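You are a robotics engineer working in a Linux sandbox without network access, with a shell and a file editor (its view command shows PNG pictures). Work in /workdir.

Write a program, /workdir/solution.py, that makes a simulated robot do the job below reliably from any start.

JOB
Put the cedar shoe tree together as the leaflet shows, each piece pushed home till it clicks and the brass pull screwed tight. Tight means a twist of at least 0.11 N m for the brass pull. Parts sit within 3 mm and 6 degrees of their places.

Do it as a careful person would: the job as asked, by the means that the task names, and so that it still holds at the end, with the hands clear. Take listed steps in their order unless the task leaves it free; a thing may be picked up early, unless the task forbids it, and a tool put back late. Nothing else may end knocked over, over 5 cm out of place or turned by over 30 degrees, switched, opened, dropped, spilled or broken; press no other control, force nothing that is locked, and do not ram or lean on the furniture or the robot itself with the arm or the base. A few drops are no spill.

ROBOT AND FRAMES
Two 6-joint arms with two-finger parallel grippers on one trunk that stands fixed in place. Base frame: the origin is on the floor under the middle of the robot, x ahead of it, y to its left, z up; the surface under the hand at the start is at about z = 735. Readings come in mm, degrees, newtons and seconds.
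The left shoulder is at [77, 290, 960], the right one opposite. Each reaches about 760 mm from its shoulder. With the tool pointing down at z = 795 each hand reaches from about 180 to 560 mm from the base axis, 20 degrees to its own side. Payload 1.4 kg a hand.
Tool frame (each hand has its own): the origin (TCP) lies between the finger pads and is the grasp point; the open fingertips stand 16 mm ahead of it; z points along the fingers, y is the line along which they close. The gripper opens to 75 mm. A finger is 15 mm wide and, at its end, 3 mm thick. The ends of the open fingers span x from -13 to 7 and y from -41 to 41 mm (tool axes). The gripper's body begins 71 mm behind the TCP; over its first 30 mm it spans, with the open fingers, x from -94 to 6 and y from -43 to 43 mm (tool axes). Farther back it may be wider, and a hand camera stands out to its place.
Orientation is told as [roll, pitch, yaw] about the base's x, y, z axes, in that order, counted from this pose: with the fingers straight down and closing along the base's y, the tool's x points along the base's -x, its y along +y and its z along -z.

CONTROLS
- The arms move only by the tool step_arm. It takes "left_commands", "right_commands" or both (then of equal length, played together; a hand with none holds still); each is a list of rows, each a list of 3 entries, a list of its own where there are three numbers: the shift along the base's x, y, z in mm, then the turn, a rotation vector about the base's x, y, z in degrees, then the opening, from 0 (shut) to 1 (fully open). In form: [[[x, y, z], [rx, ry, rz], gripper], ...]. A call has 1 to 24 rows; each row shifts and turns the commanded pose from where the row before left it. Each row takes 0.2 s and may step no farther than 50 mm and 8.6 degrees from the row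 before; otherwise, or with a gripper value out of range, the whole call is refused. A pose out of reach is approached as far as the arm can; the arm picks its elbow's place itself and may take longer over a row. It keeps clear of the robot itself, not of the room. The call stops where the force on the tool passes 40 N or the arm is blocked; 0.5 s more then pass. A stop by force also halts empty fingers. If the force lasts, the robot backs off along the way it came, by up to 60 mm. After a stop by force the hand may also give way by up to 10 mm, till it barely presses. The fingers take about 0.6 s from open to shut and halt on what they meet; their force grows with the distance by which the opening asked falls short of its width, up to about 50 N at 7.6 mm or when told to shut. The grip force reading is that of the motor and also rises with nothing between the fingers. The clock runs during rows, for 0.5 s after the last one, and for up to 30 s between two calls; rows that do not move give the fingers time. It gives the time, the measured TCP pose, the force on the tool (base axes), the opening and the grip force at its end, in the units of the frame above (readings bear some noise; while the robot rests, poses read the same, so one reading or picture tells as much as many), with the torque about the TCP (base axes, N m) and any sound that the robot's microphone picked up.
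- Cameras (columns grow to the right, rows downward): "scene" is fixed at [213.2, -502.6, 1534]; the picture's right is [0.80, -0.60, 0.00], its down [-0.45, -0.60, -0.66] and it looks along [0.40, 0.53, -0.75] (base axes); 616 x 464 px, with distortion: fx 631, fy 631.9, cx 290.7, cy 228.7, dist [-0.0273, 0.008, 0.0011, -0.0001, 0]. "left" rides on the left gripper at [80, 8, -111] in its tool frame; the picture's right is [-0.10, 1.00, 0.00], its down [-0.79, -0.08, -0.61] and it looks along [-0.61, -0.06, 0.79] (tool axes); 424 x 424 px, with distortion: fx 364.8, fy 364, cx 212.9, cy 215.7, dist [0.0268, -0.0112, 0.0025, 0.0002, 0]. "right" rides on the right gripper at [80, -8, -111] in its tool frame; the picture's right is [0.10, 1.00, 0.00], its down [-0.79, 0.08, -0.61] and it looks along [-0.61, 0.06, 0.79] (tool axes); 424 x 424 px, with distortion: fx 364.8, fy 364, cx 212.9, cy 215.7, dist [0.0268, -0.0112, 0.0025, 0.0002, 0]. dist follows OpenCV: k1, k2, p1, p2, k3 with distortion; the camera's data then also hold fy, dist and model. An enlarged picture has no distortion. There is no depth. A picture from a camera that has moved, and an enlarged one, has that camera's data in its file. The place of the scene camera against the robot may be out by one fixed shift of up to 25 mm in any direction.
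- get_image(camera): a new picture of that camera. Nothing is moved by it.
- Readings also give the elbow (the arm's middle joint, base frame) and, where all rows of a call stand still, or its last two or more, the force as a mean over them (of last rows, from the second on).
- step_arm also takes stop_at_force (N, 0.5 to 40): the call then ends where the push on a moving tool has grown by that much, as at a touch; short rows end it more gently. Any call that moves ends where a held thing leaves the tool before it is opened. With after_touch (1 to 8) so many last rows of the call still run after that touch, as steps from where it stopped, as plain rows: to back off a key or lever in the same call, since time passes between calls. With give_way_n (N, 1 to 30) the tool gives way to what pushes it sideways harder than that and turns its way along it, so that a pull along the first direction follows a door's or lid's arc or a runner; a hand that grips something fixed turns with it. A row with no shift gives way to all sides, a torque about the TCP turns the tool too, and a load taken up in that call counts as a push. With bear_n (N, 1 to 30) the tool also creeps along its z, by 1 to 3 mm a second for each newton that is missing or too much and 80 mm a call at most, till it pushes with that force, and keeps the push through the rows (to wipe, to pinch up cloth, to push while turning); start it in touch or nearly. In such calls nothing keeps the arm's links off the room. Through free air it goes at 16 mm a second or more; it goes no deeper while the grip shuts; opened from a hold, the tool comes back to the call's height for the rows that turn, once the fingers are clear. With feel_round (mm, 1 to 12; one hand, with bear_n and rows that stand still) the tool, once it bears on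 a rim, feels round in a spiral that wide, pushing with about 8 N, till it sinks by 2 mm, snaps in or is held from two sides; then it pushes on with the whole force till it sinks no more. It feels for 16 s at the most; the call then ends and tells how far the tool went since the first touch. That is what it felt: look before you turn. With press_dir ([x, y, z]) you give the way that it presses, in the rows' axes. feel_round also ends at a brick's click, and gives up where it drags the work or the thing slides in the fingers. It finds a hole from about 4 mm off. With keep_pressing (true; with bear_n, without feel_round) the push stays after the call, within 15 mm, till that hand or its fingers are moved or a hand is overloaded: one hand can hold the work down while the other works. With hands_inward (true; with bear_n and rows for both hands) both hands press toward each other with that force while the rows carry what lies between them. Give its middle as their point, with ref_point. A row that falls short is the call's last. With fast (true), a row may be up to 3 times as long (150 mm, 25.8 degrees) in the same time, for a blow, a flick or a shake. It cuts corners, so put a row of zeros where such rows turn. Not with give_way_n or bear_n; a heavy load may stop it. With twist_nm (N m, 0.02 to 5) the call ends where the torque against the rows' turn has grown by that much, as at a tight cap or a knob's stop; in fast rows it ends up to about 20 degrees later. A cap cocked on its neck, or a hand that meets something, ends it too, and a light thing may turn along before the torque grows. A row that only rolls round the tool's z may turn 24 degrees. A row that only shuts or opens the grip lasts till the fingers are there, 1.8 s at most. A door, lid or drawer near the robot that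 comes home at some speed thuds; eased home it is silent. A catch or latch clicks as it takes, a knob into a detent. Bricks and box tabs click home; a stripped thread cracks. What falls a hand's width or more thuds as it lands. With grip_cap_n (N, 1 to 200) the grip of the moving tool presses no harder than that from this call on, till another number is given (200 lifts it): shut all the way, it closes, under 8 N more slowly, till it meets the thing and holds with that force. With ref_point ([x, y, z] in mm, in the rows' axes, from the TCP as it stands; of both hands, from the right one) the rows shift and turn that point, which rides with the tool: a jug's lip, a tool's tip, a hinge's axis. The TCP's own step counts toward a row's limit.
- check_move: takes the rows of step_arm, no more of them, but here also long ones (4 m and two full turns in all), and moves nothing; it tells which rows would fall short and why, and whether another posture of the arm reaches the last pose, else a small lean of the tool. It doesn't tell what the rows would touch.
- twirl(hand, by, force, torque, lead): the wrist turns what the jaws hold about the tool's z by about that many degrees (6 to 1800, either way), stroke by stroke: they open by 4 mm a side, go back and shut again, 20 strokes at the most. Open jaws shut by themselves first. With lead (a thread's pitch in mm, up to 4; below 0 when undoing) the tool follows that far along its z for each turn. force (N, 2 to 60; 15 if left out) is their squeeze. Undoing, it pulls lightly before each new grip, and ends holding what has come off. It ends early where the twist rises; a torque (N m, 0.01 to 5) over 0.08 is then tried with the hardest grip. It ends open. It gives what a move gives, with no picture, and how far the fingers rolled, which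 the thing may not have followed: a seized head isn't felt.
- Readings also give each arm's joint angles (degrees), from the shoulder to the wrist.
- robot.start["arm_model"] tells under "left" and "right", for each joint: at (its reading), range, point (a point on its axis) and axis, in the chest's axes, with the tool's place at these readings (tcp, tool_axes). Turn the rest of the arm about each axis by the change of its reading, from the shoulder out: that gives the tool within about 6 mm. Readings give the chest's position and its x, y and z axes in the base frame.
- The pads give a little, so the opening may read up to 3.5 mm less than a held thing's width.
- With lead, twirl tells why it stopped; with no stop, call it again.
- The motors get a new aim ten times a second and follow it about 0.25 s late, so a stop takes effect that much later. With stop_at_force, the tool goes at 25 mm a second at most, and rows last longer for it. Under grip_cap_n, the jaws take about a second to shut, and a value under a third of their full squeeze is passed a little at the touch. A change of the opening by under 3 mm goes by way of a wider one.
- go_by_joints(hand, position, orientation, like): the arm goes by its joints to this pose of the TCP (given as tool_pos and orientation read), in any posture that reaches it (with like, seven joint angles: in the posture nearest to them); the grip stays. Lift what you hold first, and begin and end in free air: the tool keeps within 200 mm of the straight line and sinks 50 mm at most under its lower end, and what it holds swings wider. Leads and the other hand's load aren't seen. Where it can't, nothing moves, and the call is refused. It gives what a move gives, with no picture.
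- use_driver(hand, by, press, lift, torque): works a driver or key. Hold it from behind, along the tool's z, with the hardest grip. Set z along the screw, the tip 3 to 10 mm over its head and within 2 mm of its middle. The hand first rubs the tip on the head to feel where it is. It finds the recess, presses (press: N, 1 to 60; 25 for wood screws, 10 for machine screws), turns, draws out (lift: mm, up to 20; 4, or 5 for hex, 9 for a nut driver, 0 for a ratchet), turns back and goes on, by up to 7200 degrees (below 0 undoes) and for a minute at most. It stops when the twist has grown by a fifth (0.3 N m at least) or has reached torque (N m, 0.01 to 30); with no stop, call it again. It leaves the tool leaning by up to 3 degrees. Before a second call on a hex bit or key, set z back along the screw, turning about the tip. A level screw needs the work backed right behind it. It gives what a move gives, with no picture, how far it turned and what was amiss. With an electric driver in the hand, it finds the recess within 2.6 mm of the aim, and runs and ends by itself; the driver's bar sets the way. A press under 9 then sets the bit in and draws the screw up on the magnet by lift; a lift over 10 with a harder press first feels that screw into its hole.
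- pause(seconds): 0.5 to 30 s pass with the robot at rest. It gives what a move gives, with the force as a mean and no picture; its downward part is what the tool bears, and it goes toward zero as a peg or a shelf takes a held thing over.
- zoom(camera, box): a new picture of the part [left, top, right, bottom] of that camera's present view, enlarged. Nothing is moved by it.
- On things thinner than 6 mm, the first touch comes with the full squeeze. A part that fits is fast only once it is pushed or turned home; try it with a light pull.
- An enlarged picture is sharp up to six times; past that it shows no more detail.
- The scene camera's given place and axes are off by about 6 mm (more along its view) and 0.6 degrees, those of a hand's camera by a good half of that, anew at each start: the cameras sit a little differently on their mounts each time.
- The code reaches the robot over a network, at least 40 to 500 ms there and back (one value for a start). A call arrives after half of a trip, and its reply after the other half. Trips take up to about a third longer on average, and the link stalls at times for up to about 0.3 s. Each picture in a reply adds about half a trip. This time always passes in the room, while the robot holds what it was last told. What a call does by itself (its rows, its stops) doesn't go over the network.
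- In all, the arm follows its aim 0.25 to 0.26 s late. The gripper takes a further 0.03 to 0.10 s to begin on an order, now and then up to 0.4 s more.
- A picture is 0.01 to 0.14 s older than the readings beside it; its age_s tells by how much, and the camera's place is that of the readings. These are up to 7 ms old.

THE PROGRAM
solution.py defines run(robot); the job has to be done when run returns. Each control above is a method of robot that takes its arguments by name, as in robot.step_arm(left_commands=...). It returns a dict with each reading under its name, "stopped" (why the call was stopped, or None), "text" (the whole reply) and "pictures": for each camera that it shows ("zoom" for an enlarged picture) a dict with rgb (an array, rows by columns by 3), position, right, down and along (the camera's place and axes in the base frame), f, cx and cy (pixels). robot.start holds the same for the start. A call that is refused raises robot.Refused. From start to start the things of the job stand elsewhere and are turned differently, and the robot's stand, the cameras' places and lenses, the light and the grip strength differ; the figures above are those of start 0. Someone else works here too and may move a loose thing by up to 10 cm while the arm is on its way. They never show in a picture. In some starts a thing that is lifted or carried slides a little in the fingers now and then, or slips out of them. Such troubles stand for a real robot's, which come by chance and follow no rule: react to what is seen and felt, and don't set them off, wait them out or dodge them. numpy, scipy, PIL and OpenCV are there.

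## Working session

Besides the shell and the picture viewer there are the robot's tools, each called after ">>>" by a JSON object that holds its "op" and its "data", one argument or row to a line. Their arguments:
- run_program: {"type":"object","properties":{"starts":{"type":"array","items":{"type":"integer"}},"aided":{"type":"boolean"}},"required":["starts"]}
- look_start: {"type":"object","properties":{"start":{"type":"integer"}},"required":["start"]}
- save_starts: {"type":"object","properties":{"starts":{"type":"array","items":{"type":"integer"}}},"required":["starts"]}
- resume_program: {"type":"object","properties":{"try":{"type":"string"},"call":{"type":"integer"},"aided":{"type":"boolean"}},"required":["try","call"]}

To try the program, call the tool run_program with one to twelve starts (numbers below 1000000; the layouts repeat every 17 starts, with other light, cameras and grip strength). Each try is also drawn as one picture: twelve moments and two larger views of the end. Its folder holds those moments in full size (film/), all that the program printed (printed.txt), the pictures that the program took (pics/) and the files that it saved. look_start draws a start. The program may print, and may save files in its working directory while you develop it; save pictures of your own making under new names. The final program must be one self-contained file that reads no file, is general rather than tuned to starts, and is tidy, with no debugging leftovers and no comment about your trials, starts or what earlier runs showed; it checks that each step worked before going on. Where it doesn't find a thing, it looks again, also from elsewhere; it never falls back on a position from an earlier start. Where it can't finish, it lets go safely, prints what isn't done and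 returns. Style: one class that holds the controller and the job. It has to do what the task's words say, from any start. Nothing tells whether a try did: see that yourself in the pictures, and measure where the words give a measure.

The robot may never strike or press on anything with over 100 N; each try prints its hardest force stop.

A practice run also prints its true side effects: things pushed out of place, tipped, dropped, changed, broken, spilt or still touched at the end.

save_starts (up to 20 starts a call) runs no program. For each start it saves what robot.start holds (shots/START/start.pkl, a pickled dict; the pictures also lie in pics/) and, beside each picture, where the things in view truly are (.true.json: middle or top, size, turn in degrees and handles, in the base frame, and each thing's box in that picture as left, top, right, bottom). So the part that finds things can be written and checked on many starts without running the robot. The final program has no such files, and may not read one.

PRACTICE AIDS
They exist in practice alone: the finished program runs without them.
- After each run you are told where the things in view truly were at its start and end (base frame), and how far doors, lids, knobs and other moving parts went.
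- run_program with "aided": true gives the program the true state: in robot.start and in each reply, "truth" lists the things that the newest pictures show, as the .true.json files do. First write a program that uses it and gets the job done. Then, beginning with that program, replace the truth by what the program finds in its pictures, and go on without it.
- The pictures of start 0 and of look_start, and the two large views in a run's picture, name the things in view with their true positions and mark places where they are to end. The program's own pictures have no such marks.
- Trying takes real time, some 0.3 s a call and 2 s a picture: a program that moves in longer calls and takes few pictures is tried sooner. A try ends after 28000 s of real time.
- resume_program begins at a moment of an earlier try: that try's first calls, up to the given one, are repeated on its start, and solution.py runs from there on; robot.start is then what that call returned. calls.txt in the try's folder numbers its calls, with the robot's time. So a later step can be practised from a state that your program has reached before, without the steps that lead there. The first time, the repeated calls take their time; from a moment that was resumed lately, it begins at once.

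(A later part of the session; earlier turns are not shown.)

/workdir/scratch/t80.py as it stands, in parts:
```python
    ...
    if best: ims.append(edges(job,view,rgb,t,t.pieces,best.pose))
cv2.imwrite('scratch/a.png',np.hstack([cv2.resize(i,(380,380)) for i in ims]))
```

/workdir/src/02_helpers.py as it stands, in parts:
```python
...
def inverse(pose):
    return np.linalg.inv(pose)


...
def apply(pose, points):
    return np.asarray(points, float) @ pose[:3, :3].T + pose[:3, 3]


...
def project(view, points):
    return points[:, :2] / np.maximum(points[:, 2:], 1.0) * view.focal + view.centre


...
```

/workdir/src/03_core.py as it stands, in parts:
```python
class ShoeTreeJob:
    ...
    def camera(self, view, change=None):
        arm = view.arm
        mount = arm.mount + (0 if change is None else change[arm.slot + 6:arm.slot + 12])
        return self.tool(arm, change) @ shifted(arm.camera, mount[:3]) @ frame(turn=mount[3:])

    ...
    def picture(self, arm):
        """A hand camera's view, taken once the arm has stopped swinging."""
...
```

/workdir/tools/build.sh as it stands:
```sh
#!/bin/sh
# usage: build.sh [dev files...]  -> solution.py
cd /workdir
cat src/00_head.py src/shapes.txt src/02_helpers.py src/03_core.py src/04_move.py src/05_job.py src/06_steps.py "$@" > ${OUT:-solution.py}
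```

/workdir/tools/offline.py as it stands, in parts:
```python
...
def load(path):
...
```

```bash
cd /workdir; cut -c1-190 runs/057_start12/log.txt | head -70
```

```text
{'first tube': [0, 0.5018058856199838], 'heel block': [0, 0.5145525562481039], 'brass pull': [0, 0.8397892099966208]}
[1] move left to [283.6 390.  940.9] miss [-0.6 -0.3  0.1  0.1  0.4  0.1]
[2] move right to [ 341.9 -221.2  984.9] miss [-0.3  0.5  0.1 -0.1  0.3  0.1]
[3] track right fingers: True q=[0.68, 0.68] shown=0.77 n=128 [-0.2 -1.3 -0.1 -0.  -0.   0.1] 
[3] detect right toe block: True (array([539.7, -93.5, 735. ]), -89) vs truth [ 5.  -2.2  0. ] 
[3] detect right side wing: True (array([ 523.7, -185.3,  735. ]), -87) vs truth [6.8 0.4 0. ] 
[3] detect right heel block: True (array([563.7, 116.4, 735. ]), -87) vs truth [5.6 4.8 0. ] 
[3] detect right first tube: True (array([536.2,  44.5, 753. ]), -58) 
[3] detect right second tube: True (array([501.7,  23.7, 753. ]), -58) 
[3] detect right brass pull: True (array([ 397.6, -203. ,  735. ]), 0) 
[4] move left to [318.1 158.1 986.8] miss [-0.6  0.2 -0.7 -0.  -0.1 -0.1]
[5] track left fingers: True q=[0.84, 0.84] shown=0.65 n=107 [ 4.  -0.8  0.3  0.   0.   0. ] 
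[5] track left toe block: False q=[0.0, 0.0] shown=0.60 n=54  
[5] track left toe block: None q=[0.0] shown=0.00 n=0  
[5] detect left toe block: False  
[5] track left side wing: None q=[0.0] shown=0.00 n=0  
[5] detect left side wing: False  
[5] track left heel block: False q=[0.0, 0.0] shown=0.71 n=77  
[5] detect left heel block: True (array([563.4, 112.3, 735. ]), -87) vs truth [5.4 0.7 0. ] 
[5] track left first tube: True q=[0.85, 0.85] shown=1.00 n=70 [-0.8 -1.2  1.1 -0.1 -0.3 -0.8] 
[5] track left second tube: True q=[0.82, 0.92] shown=1.00 n=71 [-1.9 -0.1  0.2  0.1 -0.1 -0.4] 
[5] track left brass pull: True q=[1.0] shown=0.41 n=15 [ 1.6  1.1 -5.4  0.4 -0.8 -0.3] 
[5] CHECKPOINT side_wing t 10.4
[5] wing misfit [ 93.9 -16.9   0.    0.    0.    1.7]
[5] PICK right toe block
[6] move left to [283.6 390.  940.9] miss [ 0.7  1.  -1.1 -0.2 -0.1 -0.2]
[7] move right to [ 552.1 -189.9  834.6] miss [ 0.9  0.2  1.1 -0.1 -0.4 -0.1]
[8] track right toe block: False q=[0.0, 0.0] shown=0.95 n=227  
[8] detect right toe block: True (array([630.1, -75. , 735. ]), -79) vs truth [5.5 5.3 0. ] 
[8] track right side wing: True q=[0.98] shown=0.35 n=91 [ 0.6 -1.5 -1.2  0.2  0.2  0.2] vs truth [5.2 2.1 0. ] 
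[8] track right heel block: True q=[1.0] shown=0.73 n=70 [-1.3 -0.1  1.6 -0.   0.3  0.1] vs truth [5.7 4.  0. ] 
[8] track right first tube: True q=[0.81] shown=0.99 n=69 [-0.4  0.3  0.1 -0.1 -0.   0. ] 
[8] track right second tube: True q=[0.98] shown=0.94 n=65 [-0.5  0.1 -0.  -0.  -0.   0. ] 
[9] move right to [ 623.2 -180.9  826.5] miss [-1.2 -0.8 -1.  -0.1  0.  -0.1]
[10] track right toe block: True q=[0.83, 0.86] shown=0.96 n=223 [ 0.5  0.9  0.6  0.1 -0.   0. ] vs truth [6.3 4.2 0. ] 
[10] track right heel block: True q=[0.96] shown=0.57 n=55 [-0.1 -0.5  0.  -0.   0.   0.1] vs truth [6.6 4.8 0. ] 
[11] move right to [ 627.9 -142.4  801.1] miss [ 0.9  0.6  2.   0.3 -0.2  0. ]
[12] track right toe block: True q=[0.98] shown=0.78 n=186 [-1.  -0.2  0.5  0.   0.   0. ] vs truth [6.5 2.8 0. ] 
[12] track right heel block: True q=[0.88] shown=0.46 n=50 [-0.2  0.1 -0.  -0.  -0.   0. ] vs truth [6.4 4.9 0. ] 
[13] move right to [ 629.1 -140.4  796.9] miss [ 2.   0.3  1.4  0.1 -0.   0.1]
[14] move right to [ 644.5 -118.7  754.6] miss [ 1.5 -3.1 13.2  0.2  0.  -0.6]
Trouble with the side wing: the right hand fell 14 mm short of its goal.
[15] RECOVER
[16] gap right 88.9 -> 74.9 force 0.0
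[17] move right to [ 627.3 -147.8  818.5] miss [-1.7 -0.7 -2.9 -0.3  0.3 -0.1]
[18] move right to [ 622.2 -185.9  836.7] miss [-0.7 -1.4 -2.3 -0.3  0.3 -0.1]
[20] move right to [ 283.6 -390.   940.9] miss [ 0.7  0.9  0.8  0.2 -0.4 -0. ]
[20] wing misfit [  86.5 -124.3    0.     0.     0.    -7.7]
[20] PICK right toe block
[21] move right to [ 623.1 -182.1  826.5] miss [-0.3 -2.3 -0.3  0.   0.4 -0.3]
[22] track right toe block: True q=[0.81, 0.82] shown=0.95 n=222 [-0.5  0.4  0.4  0.1 -0.   0.3] vs truth [5.6 2.9 0. ] 
[22] track right heel block: True q=[0.95] shown=0.56 n=54 [-0.2  0.2 -0.1 -0.  -0.  -0.1] vs truth [6.4 4.9 0. ] 
[23] move right to [ 627.7 -142.5  801.1] miss [ 1.2  0.1  1.4  0.4 -0.1  0.3]
[24] track right toe block: True q=[1.0] shown=0.78 n=185 [-0.3 -0.6 -0.4 -0.1  0.  -0. ] vs truth [5.5 2.7 0. ] 
[24] track right heel block: True q=[0.91] shown=0.45 n=49 [-0.2  0.3  0.2 -0.   0.1 -0. ] vs truth [6.2 4.9 0. ] 
[24] track right first tube: False q=[0.43] shown=0.76 n=50  
[24] detect right first tube: False  
[25] move right to [ 629.1 -140.6  796.9] miss [-0.4  0.1  0.5  0.3 -0.1  0.2]
[26] move right to [ 644.4 -118.8  754.6] miss [ 0.8 -3.4 13.7  0.1 -0.1 -0.6]
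Trouble with the side wing: the right hand fell 14 mm short of its goal.
[27] RECOVER
[28] gap right 88.9 -> 74.9 force 0.1
[29] move right to [ 626.3 -148.2  818.5] miss [-0.4 -0.6 -3.1 -0.2  0.3 -0.2]
[30] move right to [ 622.5 -186.1  836.6] miss [-0.2 -0.3 -0.7 -0.  -0.   0.1]
[32] move right to [ 283.6 -390.   940.9] miss [ 0.7  0.9  0.6 -0.3 -0.5  0. ]
[32] wing misfit [  86.2 -124.4    0.     0.     0.    -7.8]
[32] PICK right toe block
[33] move right to [ 623.1 -182.3  826.5] miss [ 0.7 -3.5  0.4 -0.3  0.3 -0.4]
[34] track right toe block: True q=[0.84, 0.84] shown=0.97 n=225 [-0.4  0.2 -0.4  0.   0.   0.1] vs truth [5.4 2.7 0. ] 
[34] track right heel block: True q=[0.94] shown=0.55 n=53 [ 0.1 -0.1 -0.4  0.  -0.1  0.1] vs truth [6.1 4.9 0. ] 
```

```bash
cd /workdir; grep -n -A48 'DROPPED' runs/057_start4/log.txt | cut -c1-190 | head -70
```

```text
140:[86] DROPPED at row 11 of 23 [365.2, 81.7, 824.7] 0.0
141-Trouble with the first tube: the first tube has slipped out of the fingers.
142-[86] RECOVER
143-[87] gap left 14.0 -> 14.1 force 0.1
144-[88] move left to [363.1 109.3 879.9] miss [ 1.4 -1.7  0.8  0.1 -0.5  0.1]
145-[89] move left to [366.3 142.7 905.5] miss [ 0.1  0.6  0.2  0.   0.2 -0.2]
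146-[90] move left to [283.6 390.  940.9] miss [ 0.5 -0.9 -0.4 -0.4 -0.4 -0.1]
147-[91] move left to [283.4 133.2 970.7] miss [ 0.  -0.   0.1  0.  -0.3  0.2]
148-[92] track left toe block: True q=[1.0] shown=0.48 n=56 [-0.1 -1.  -1.4 -0.1  0.2 -0.3] vs truth [-3.5  4.   0. ] 
149-[92] track left heel block: True q=[1.0] shown=0.89 n=115 [ 0.5  0.4 -1.  -0.  -0.   0.1] vs truth [1.4 2.5 0. ] 
150-[92] detect left first tube: True (array([399.1,  76. , 739.5]), -96) 
151-[92] PICK left first tube
152-[93] move left to [406.3 145.1 831.8] miss [-1.   1.  -0.9  0.3  0.3  0.1]
153-[94] track left toe block: True q=[0.98] shown=1.00 n=98 [ 0.6 -0.1  1.1  0.  -0.1 -0.1] vs truth [-3.6  3.8  0. ] 
154-[94] track left heel block: True q=[0.95] shown=0.64 n=136 [ 0.3 -0.9 -0.4 -0.2 -0.1  0.2] vs truth [1.5 2.5 0. ] 
155-[94] track left first tube: True q=[1.0] shown=0.65 n=84 [-0.1 -0.1 -0.  -0.   0.   0.1] 
156-[95] move left to [402.  103.  788.6] miss [-0.5  0.2  0.   0.1  0.3 -0.1]
157-[96] track left toe block: True q=[1.0] shown=0.75 n=91 [ 0.7  0.7  1.2  0.1 -0.1  0. ] vs truth [-3.6  3.6  0. ] 
158-[96] track left heel block: True q=[0.96] shown=0.37 n=80 [ 0.3  0.5  0.1  0.   0.  -0.1] vs truth [1.4 2.4 0. ] 
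159-[96] track left first tube: True q=[0.92, 0.92] shown=0.57 n=82 [ 0.  0.  0.  0.  0. -0.] 
160-[97] move left to [401.7 101.3 783.9] miss [-0.   0.9 -1.4  0.   0.2 -0.1]
161-[98] move left to [400.5  89.4 751. ] miss [-0.3  0.   2.9 -0.   0.3  0.1]
162-[99] move left to [400.5  89.4 751. ] miss [-0.4 -0.1  2.7  0.2  0.1 -0. ]
163-[100] move left to [400.5  89.4 751. ] miss [ 0.3  1.4  2.6 -0.   0.2  0.2]
164-[101] gap left 0 -> 7.6 force 44.4
165-[102] track left first tube held: None q=[0.88] shown=0.14 n=18  
166-[102] detect left first tube: False  
167-[102] track left heel block: True q=[0.87] shown=0.36 n=82 [-0.2  0.3  0.6  0.1 -0.   0.1] vs truth [1.4 2.4 0. ] 
168-[103] track left first tube held: None q=[1.0] shown=0.13 n=17  
169-[103] detect left first tube: False  
170-[103] track left heel block: True q=[0.87] shown=0.36 n=82 [ 0.  0.  0.  0. -0.  0.] vs truth [1.4 2.4 0. ] 
171-[104] gap left 30 -> 29.6 force 0.1
172-[105] move left to [409.2 108.7 809.8] miss [ 3.1 -1.3 -2.5 -0.4 -0.8 -0.1]
173-[106] move left to [414.7 143.  831.3] miss [-0.  -0.9 -2.8  0.3  0.1  0.2]
174-Trouble with the first tube: the first tube could not be gripped.
175-[106] RECOVER
176-[107] move left to [283.6 390.  940.9] miss [ 1.3  0.5  0.8  0.3 -0.7 -0. ]
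177-[107] PICK left first tube
178-[108] move left to [406.2 145.1 831.8] miss [-0.   0.5  0.4  0.  -0.3  0.3]
179-[109] track left toe block: True q=[0.98] shown=1.00 n=99 [ 0.  -2.6 -2.  -0.2  0.1 -0.3] vs truth [-3.6  3.7  0. ] 
180-[109] track left heel block: True q=[0.94] shown=0.62 n=132 [ 0.4 -0.1 -0.1 -0.1 -0.   0. ] vs truth [1.4 2.4 0. ] 
181-[109] track left first tube: True q=[1.0] shown=0.60 n=78 [-0.2  1.4 -0.  -0.   0.  -0.3] 
182-[110] move left to [403.5 103.1 788.6] miss [-1.3  0.2 -0.6 -0.   0.3 -0.3]
183-[111] track left toe block: True q=[1.0] shown=0.75 n=91 [ 0.2  2.2  1.3  0.3 -0.1  0.2] vs truth [-3.5  3.7  0. ] 
184-[111] track left heel block: True q=[0.96] shown=0.40 n=87 [-0.6 -0.5  0.3 -0.   0.   0.1] vs truth [1.5 2.2 0. ] 
185-[111] track left first tube: True q=[1.0] shown=0.55 n=79 [ 0.  0. -0.  0.  0. -0.] 
186-[112] move left to [403.4 101.2 783.9] miss [-1.7  0.6 -2.1 -0.1  0.4  0. ]
187-[113] move left to [402.2  89.3 751. ] miss [ 0.4 -0.8  2.3 -0.1 -0.1 -0.1]
188-[114] move left to [402.2  89.3 751. ] miss [ 1.   0.3  2.2 -0.1 -0.1  0.2]
```

```bash
cd /workdir; cat > tools/ov.py <<'EOF'
"""ov.py cols width run:n run:n ... -> scratch/a.png (overlays)"""
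import sys,cv2,numpy as np,glob
cols,w=map(int,sys.argv[1:3]); ims=[]
for a in sys.argv[3:]:
    run,ns=a.split(':')
    for n in ns.split(','):
        f=f'runs/{run}/o{int(n):03d}.jpg' if n.isdigit() else f'runs/{run}/{n}'
        im=cv2.imread(f)
        if im is None: print('missing',f); continue
        im=cv2.resize(im,(w,w),interpolation=cv2.INTER_CUBIC); cv2.putText(im,run[4:],(4,w-6),0,.5,(0,255,255),1,cv2.LINE_AA); ims.append(im)
while len(ims)%cols: ims.append(ims[0]*0)
cv2.imwrite('scratch/a.png',np.vstack([np.hstack(ims[i:i+cols]) for i in range(0,len(ims),cols)]))
EOF
ls runs/057_start12/film; python tools/ov.py 3 500 057_start12:10,12,24 057_start4:96,102,103; python - <<'EOF'
import pickle,numpy as np
np.set_printoptions(suppress=True,precision=1,linewidth=200)
L=pickle.load(open('/workdir/runs/057_start12/log.pkl','rb'))
for i in range(10,18):
    n,kw,o=L[i]
    if n=='step_arm': print(i+1,o['t'],o['right_tool_pos'],o['right_orientation'],o['right_force'],o['right_ft_torque'],o['right_joint angles'])
EOF
```

```text
00_0s.png
01_19s.png
02_30s.png
03_52s.png
04_63s.png
05_81s.png
06_93s.png
07_111s.png
08_127s.png
09_152s.png
10_174s.png
11_206s.png
11 24.6 [626.8, -142.3, 801.6] [-25.7, -20.8, 110.5] [-2.1, 0.5, 0.8] [0.04, 0.0, -0.01] [13.5, 58.5, 0.0, 62.0, 34.5, 68.3, -87.4]
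13 26.1 [629.1, -139.4, 797.2] [-25.5, -20.7, 110.5] [-2.5, -0.2, 1.2] [0.05, 0.01, 0.05] [13.8, 59.9, 0.0, 60.5, 34.8, 68.5, -87.1]
14 28.2 [643.9, -121.3, 766.6] [-25.5, -20.8, 109.8] [-4.0, -1.9, 3.9] [-0.06, 0.16, 0.08] [15.4, 68.2, 0.0, 51.3, 34.9, 69.3, -85.0]
15 29.0 [643.9, -121.3, 766.6] [-25.5, -20.8, 109.8] [-4.2, -2.4, 4.2] [-0.04, 0.15, 0.06] [15.4, 68.2, 0.0, 51.3, 34.9, 69.3, -85.0]
16 30.1 [643.9, -121.3, 766.6] [-25.5, -20.8, 109.8] [-5.3, -2.1, 5.1] [-0.06, 0.15, 0.07] [15.4, 68.2, 0.0, 51.3, 34.9, 69.3, -85.0]
17 32.2 [623.5, -147.9, 814.5] [-25.1, -20.7, 109.5] [3.0, 1.2, -0.1] [0.02, 0.0, -0.02] [13.2, 56.7, 0.0, 62.5, 36.3, 68.6, -87.0]
18 34.0 [619.5, -186.4, 833.4] [-24.8, -20.6, 109.3] [0.8, 0.3, 0.3] [-0.01, 0.03, 0.0] [9.1, 52.8, 0.0, 64.9, 39.5, 67.1, -91.0]
```

View /workdir/scratch/a.png

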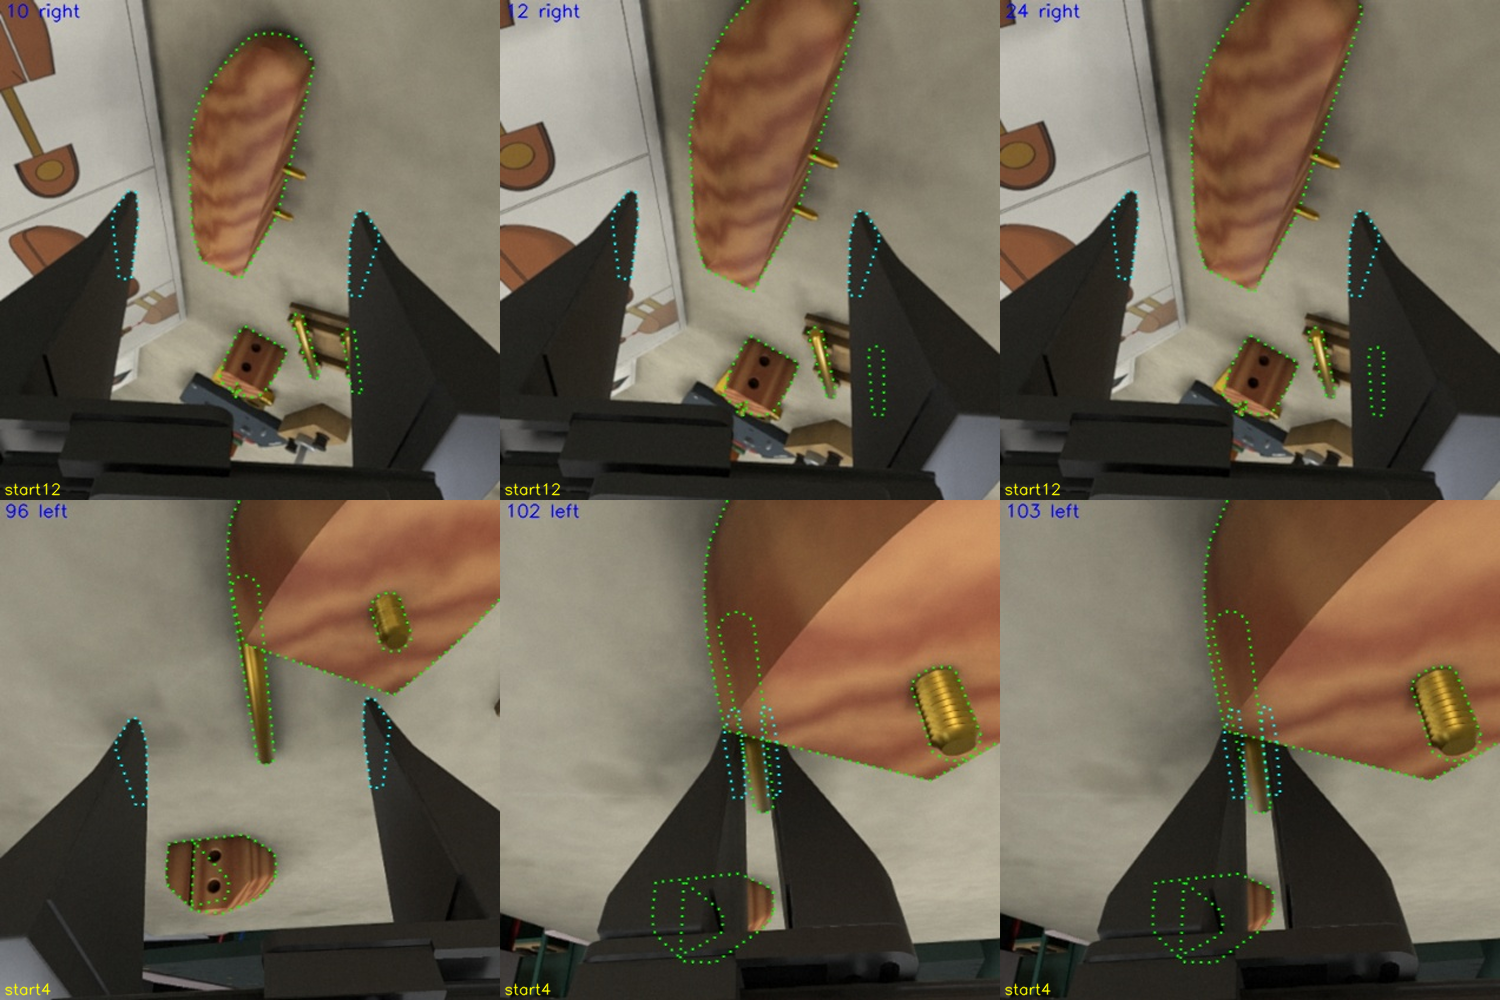

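```bash
cd /workdir; grep -n 'DROPPED\|Trouble\|PICK\|detect.*True' runs/057_start11/log.txt | cut -c1-150 | sed -n '7,50p'; echo; grep -n 'DROPPED\|PICK' runs/057_start1/log.txt | cut -c1-150; ls runs/057_start1/o*.jpg | sed -n '45,65p' | tr '\n' ' '
```

```text
19:[5] detect left heel block: True (array([511.2,  73.2, 735. ]), -82) vs truth [14.4 -1.5  0. ] 
25:[5] PICK right toe block
55:[30] PICK right side wing
59:[32] detect right side wing: True (array([ 641.1, -161.4,  735. ]), -108) vs truth [ 13.3 -13.5   0. ] 
134:[87] PICK left first tube
196:[133] PICK left second tube
211:[145] DROPPED at row 8 of 19 [430.0, 0.4, 817.5] 0.0
212:Trouble with the second tube: the second tube has slipped out of the fingers.
221:[151] detect right second tube: True (array([452.6, -27.5, 739.5]), -94) 
222:[151] PICK left second tube
239:Trouble with the second tube: the second tube could not be gripped.
242:[166] PICK left second tube
256:Trouble with the second tube: the second tube could not be gripped.
259:[178] PICK left second tube
273:Trouble with the second tube: the second tube could not be gripped.
276:[190] PICK left second tube
285:Trouble with the second tube: the left hand fell 18 mm short of its goal.
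291:[201] PICK left second tube
301:Trouble with the second tube: the left hand fell 16 mm short of its goal.
307:[212] PICK left second tube
369:[258] PICK left heel block
383:[270] DROPPED at row 3 of 14 [442.2, 102.4, 768.8] 50.8
385:Trouble with the heel block: the left hand fell 136 mm short of its goal.
394:[280] detect left heel block: True (array([459.5,  65.6, 735. ]), -89) vs truth [21.1 -9.   0. ] 
395:[280] PICK left heel block
462:[337] PICK right brass pull
476:[351] DROPPED at row 18 of 24 [379.2, 70.8, 799.4] 0.0
477:Trouble with the brass pull: the brass pull has slipped out of the fingers.
485:[357] detect left brass pull: True (array([383.2, -51.8, 740.8]), 60) 
486:[357] PICK left brass pull
507:[376] PICK left brass pull

22:[5] PICK right toe block
47:[25] PICK right side wing
69:[36] DROPPED at row 17 of 22 [263.0, 123.4, 800.5] 0.0
82:[42] PICK right side wing
154:[94] PICK left first tube
221:[142] PICK left second tube
234:[154] DROPPED at row 14 of 17 [325.9, 194.2, 830.2] 0.0
runs/057_start1/o174.jpg runs/057_start1/o177.jpg runs/057_start1/o180.jpg runs/057_start1/o183.jpg runs/057_start1/o185.jpg runs/057_start1/o187.jpg runs/057_start1/o189.jpg runs/057_start1/o192.jpg runs/057_start1/o195.jpg runs/057_start1/o198.jpg runs/057_start1/o200.jpg runs/057_start1/o203.jpg runs/057_start1/o205.jpg runs/057_start1/o207.jpg runs/057_start1/o209.jpg runs/057_start1/o211.jpg runs/057_start1/o214.jpg runs/057_start1/o217.jpg runs/057_start1/o219.jpg runs/057_start1/o221.jpg runs/057_start1/o223.jpg 
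```

```bash
cd /workdir; sed -n '222,300p' runs/057_start11/log.txt | cut -c1-150 | grep -v 'track left toe\|track left heel\|track left brass'; ls runs/057_start11/o1[5-9]*.jpg runs/057_start11/o2[0-2]*.jpg | xargs -n1 basename | tr '\n' ' '; ls runs/057_start1/o1[5-8]*.jpg | xargs -n1 basename | tr '\n' ' '
```

```text
[151] PICK left second tube
[152] move right to [ 283.6 -390.   940.9] miss [ 0.1 -1.2  0.6 -0.3  0.2  0.5]
[153] move left to [458.   41.7 831.8] miss [-1.1  0.5  0.4 -0.  -0.1  0.1]
[154] track left second tube: True q=[1.0] shown=1.00 n=132 [ 0.  -0.1 -0.1 -0.   0.  -0.1] 
[155] move left to [454.6   0.  788.6] miss [ 0.1 -1.4  1.7 -0.1  0.  -0.1]
[156] track left second tube: True q=[1.0] shown=1.00 n=147 [ 0.2 -0.4 -0.2 -0.   0.   0. ] 
[157] move left to [454.4  -1.6 783.9] miss [-0.4  1.8 -1.5  0.1  0.1  0.3]
[158] move left to [453.4 -13.5 751. ] miss [ 3.3 -1.8  8.9 -0.7 -0.7 -0.2]
  [160] step_arm: stopped in row 1 (left hand): the held thing left the tool; the commanded pose is now the measured one stopped in row 1 (left hand):
[160] gap left 0 -> 0.0 force 0.1
[161] gap left 30 -> 29.9 force 0.2
[162] move left to [463.1   1.3 819.8] miss [-2.4  1.7 -5.4  0.5  0.8 -0.2]
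[164] move left to [463.1   1.3 819.8] miss [-1.2 -0.3 -2.   0.2  0.2  0.2]
[165] move left to [463.8  36.8 841.6] miss [ 1.4 -0.3  1.  -0.  -0.5 -0.3]
Trouble with the second tube: the second tube could not be gripped.
[165] RECOVER
[166] move left to [283.6 390.  940.9] miss [ 0.2  0.   3.6  0.  -0.4  0.2]
[166] PICK left second tube
[167] move left to [458.   42.3 831.8] miss [-1.1  1.  -0.7  0.3 -0.   0.2]
[168] track left second tube: True q=[0.89, 0.89] shown=1.00 n=132 [ 0.2  8.9 -0.1 -0.   0.  -0.1] 
[169] move left to [463.3  -0.7 788.6] miss [-0.3 -1.5  1.  -0.   0.1 -0.2]
[170] track left second tube: True q=[0.9, 0.9] shown=1.00 n=148 [-0.  -0.1 -0.1 -0.   0.   0. ] 
[171] move left to [463.2  -2.6 783.9] miss [-1.5 -0.3 -2.6 -0.1  0.3 -0. ]
[172] move left to [462.2 -14.5 751. ] miss [ 2.8 -3.3  8.7 -0.7 -0.8 -0.1]
[174] gap left 0 -> 0.4 force 0.1
[175] gap left 30 -> 30.2 force 0.6
[176] move left to [466.3   1.9 815.9] miss [ 0.8  0.1  1.8  0.  -0.2 -0.3]
[177] move left to [469.6  37.7 841.5] miss [-0.7  0.  -2.   0.   0.   0. ]
Trouble with the second tube: the second tube could not be gripped.
[177] RECOVER
[178] move left to [283.6 390.  940.9] miss [ 1.1 -0.7  3.1  0.  -0.1  0. ]
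[178] PICK left second tube
[179] move left to [466.9  41.2 831.8] miss [-2.2  2.7 -2.   0.2  0.1  0.3]
[180] track left second tube: True q=[0.99] shown=1.00 n=129 [ 1.  -4.4 -0.1 -0.   0.   0.6] 
[181] move left to [458.6  -1.5 788.6] miss [ 0.9 -0.8  0.8 -0.2  0.  -0.3]
[182] track left second tube: True q=[0.96] shown=1.00 n=147 [-0.3  0.1 -0.1 -0.1  0.   0. ] 
[183] move left to [458.7  -3.4 783.9] miss [ 1.2  2.4 -2.9  0.   0.1  0.5]
[184] move left to [457.8 -15.3 751. ] miss [ 1.7 -2.5  7.9 -0.5 -0.8 -0.3]
[186] gap left 0 -> 0.0 force 0.1
[187] gap left 30 -> 29.9 force 0.3
[188] move left to [463.3   1.  814.9] miss [ 0.3 -0.6  0.4  0.1 -0.1 -0.2]
[189] move left to [465.7  36.  839.3] miss [ 1.2 -1.1 -0.1  0.2 -0.4 -0.1]
Trouble with the second tube: the second tube could not be gripped.
[189] RECOVER
[190] move left to [283.6 390.  940.9] miss [ 1.2 -1.9  3.6  0.1 -0.4  0.1]
[190] PICK left second tube
[191] move left to [461.9  40.5 831.8] miss [ 0.   2.8 -1.8  0.3  0.3 -0.2]
[192] track left second tube: True q=[0.85, 0.85] shown=1.00 n=129 [ 0.5  9.5 -0.1 -0.1  0.   0.4] 
[193] move left to [468.   -2.7 788.6] miss [ 1.1  0.5  0.9 -0.6 -0.2 -0.4]
[194] track left second tube: True q=[0.85, 0.85] shown=1.00 n=145 [ 0.4  1.3  0.4  0.1 -0.1  0.1] 
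[195] move left to [467.9  -4.7 783.9] miss [ 1.8  1.8 -0.4 -0.2 -0.2 -0. ]
[196] move left to [467.2 -16.6 751. ] miss [ 6.5 -2.5 16.2 -1.2 -1.4  0. ]
Trouble with the second tube: the left hand fell 18 mm short of its goal.
[197] RECOVER
[198] gap left 44.2 -> 44.3 force 0.1
[199] move left to [473.7   0.6 823.1] miss [ 0.9 -0.1 -1.7  0.1  0.2 -0.2]
[200] move left to [476.4  36.4 845.1] miss [ 1.4  0.7 -0.7 -0.  -0.4  0.2]
[201] move left to [283.6 390.  940.9] miss [ 0.  -2.   2.8 -0.1  0.2  0. ]
[201] PICK left second tube
[202] move left to [470.7  39.3 831.8] miss [-0.4  1.9 -1.5 -0.   0.3  0.1]
[203] track left second tube: True q=[0.99] shown=0.99 n=130 [ 0.1 -0.1 -0.1 -0.1  0.  -0.2] 
[204] move left to [467.8  -2.8 788.6] miss [ 0.1  0.5 -0.7 -0.6  0.1 -0.2]
[205] track left second tube: True q=[1.0] shown=1.00 n=145 [ 0.2  1.   0.5  0.1 -0.   0. ] 
[206] move left to [467.7  -4.6 783.9] miss [ 0.7  1.2  0.7  0.   0.1 -0.2]
[207] move left to [466.8 -16.6 751. ] miss [ 7.1 -3.6 14.5 -1.2 -1.3 -0.1]
o151.jpg o154.jpg o156.jpg o168.jpg o170.jpg o180.jpg o182.jpg o192.jpg o194.jpg o203.jpg o205.jpg o214.jpg o216.jpg o222.jpg o225.jpg o226.jpg o228.jpg o152.jpg o160.jpg o163.jpg o165.jpg o168.jpg o170.jpg o172.jpg o174.jpg o177.jpg o180.jpg o183.jpg o185.jpg o187.jpg o189.jpg 
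```

```bash
cd /workdir; python tools/ov.py 4 400 057_start11:154,156,170,194,216,222 057_start1:160,163,165,183,185,187
```

```text
(no output)
```

View /workdir/scratch/a.png

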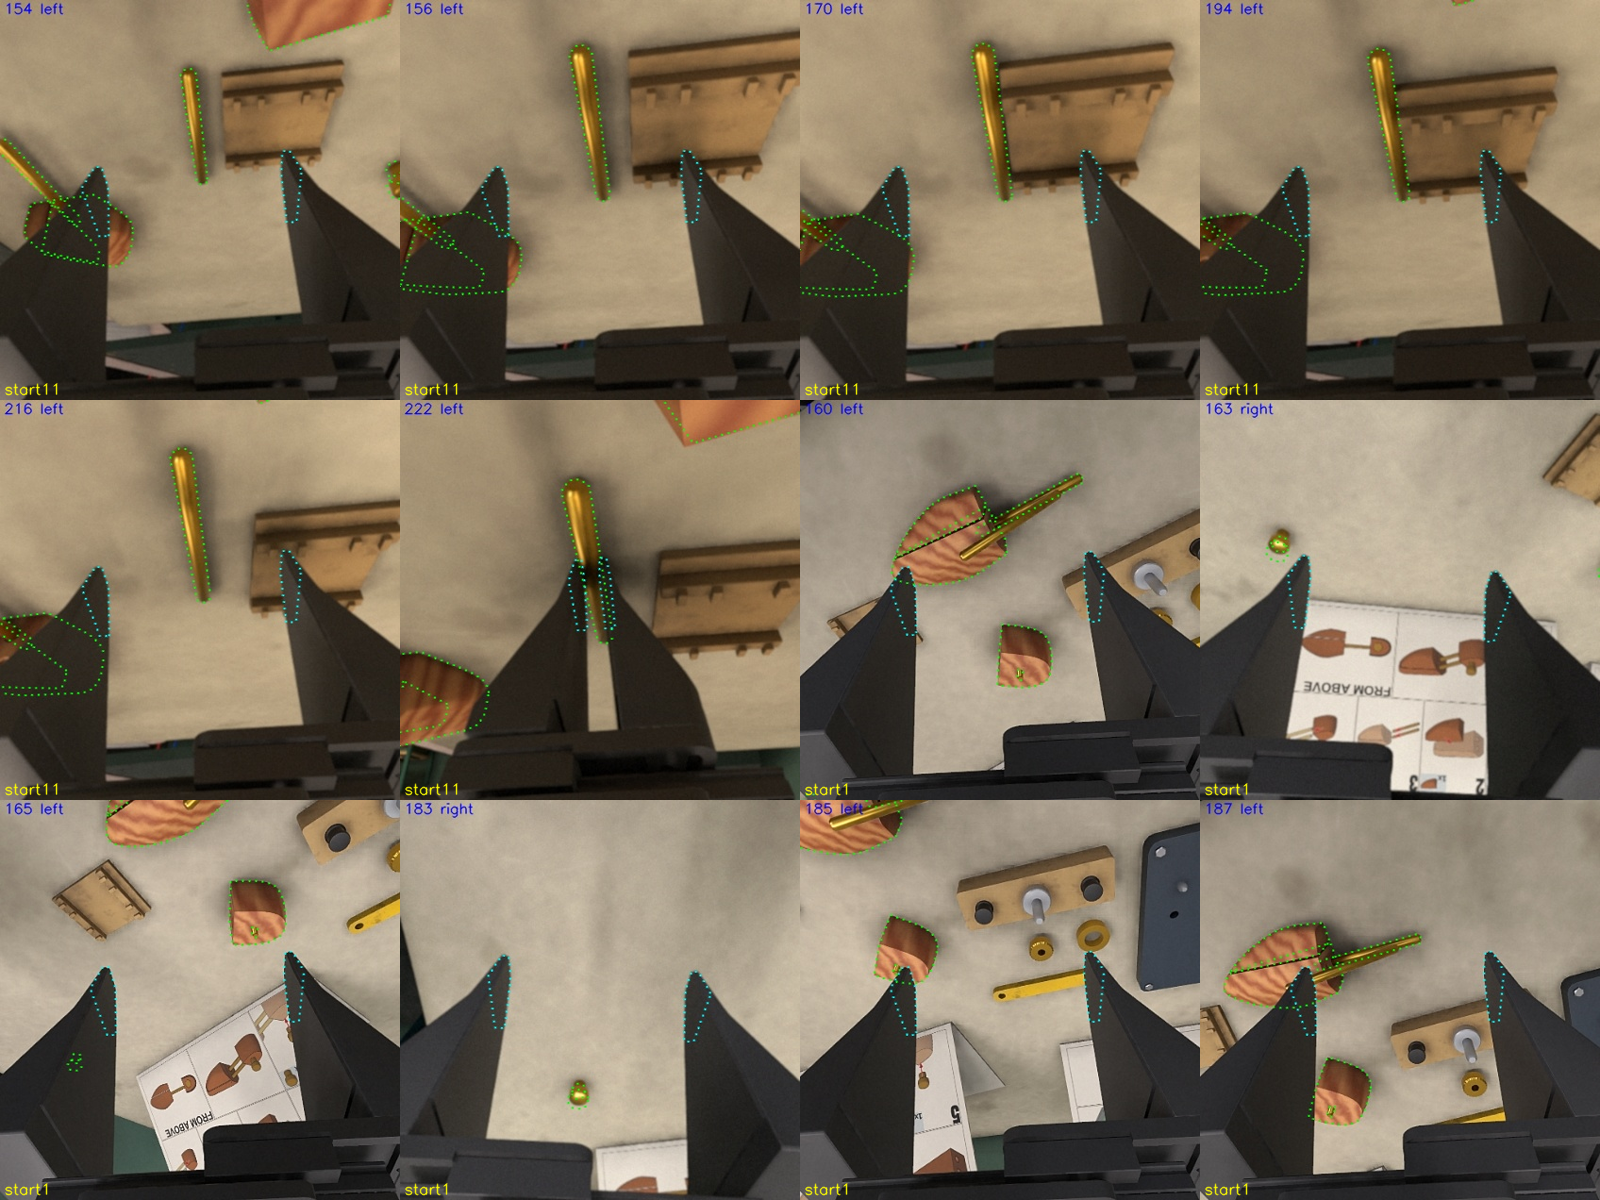

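```bash
cd /workdir; for r in 057_start0 057_start7 051_start18; do echo $r; grep  'DROPPED\|Trouble\|PICK.*tube\|detect.*tube: True' runs/$r/log.txt | cut -c1-130 | sed -n '3,22p'; done; cat > scratch/t81.py <<'EOF'
import sys; sys.path.insert(0,'tools')
from offline import *
ims=[]
for run,n in ('057_start11',151),('057_start11',154):
    job,arm,rgb=load(f'runs/{run}/v{n:03d}.pkl'); view=job.picture(arm)
    im=cv2.resize(np.ascontiguousarray(rgb[...,::-1]),None,fx=2,fy=2)
    for b in job.beds.values():
        for z,c in (741,(255,0,0)),:
            for p in project(view,apply(inverse(job.camera(view)),b*[1,1,0]+[0,0,z])): cv2.circle(im,tuple(np.round(p*2).astype(int)),2,c,-1)
    ims.append(im[:500])
cv2.imwrite('scratch/b.png',np.hstack(ims))
EOF
python scratch/t81.py
```

```text
057_start0
[38] DROPPED at row 15 of 19 [243.6, -137.6, 828.6] 0.0
Trouble with the side wing: the side wing has slipped out of the fingers.
[94] PICK left first tube
[106] DROPPED at row 6 of 19 [377.2, 39.0, 822.1] 0.0
Trouble with the first tube: the first tube has slipped out of the fingers.
[112] detect left first tube: True (array([393.6, -76.7, 739.5]), -28) 
[112] PICK left first tube
Trouble with the first tube: the left hand fell 24 mm short of its goal.
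[123] PICK left first tube
[182] PICK left second tube
[240] DROPPED at row 14 of 23 [320.6, 121.0, 809.7] 0.0
Trouble with the heel block: the heel block has slipped out of the fingers.
Trouble with the brass pull: the brass pull does not lie as it did.
[304] DROPPED at row 7 of 24 [367.2, -119.3, 804.6] 0.0
Trouble with the brass pull: the brass pull has slipped out of the fingers.
057_start7
[5] detect left first tube: True (array([396.3,   1.7, 753. ]), -96) 
[46] DROPPED at row 10 of 24 [473.9, -151.3, 818.6] 0.3
Trouble with the side wing: the side wing has slipped out of the fingers.
[115] PICK left first tube
[128] DROPPED at row 9 of 13 [313.7, -54.8, 823.1] 0.0
Trouble with the first tube: the first tube has slipped out of the fingers.
[134] detect right first tube: True (array([217.5,   2.5, 739.5]), -134) 
[134] PICK left first tube
Trouble with the first tube: the left hand fell 10 mm short of its goal.
[148] PICK left first tube
Trouble with the first tube: the left hand fell 11 mm short of its goal.
[161] PICK left first tube
[206] PICK left second tube
[260] DROPPED at row 9 of 16 [309.5, 107.0, 772.8] 0.0
Trouble with the heel block: the heel block has slipped out of the fingers.
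[319] DROPPED at row 19 of 24 [402.4, 96.2, 817.6] 0.0
Trouble with the brass pull: the brass pull has slipped out of the fingers.
051_start18
Trouble with the side wing: the toe block has slid in the fingers.
[92] PICK left first tube
[138] PICK left second tube
Trouble with the brass pull: the brass pull has slipped out of the fingers.
```

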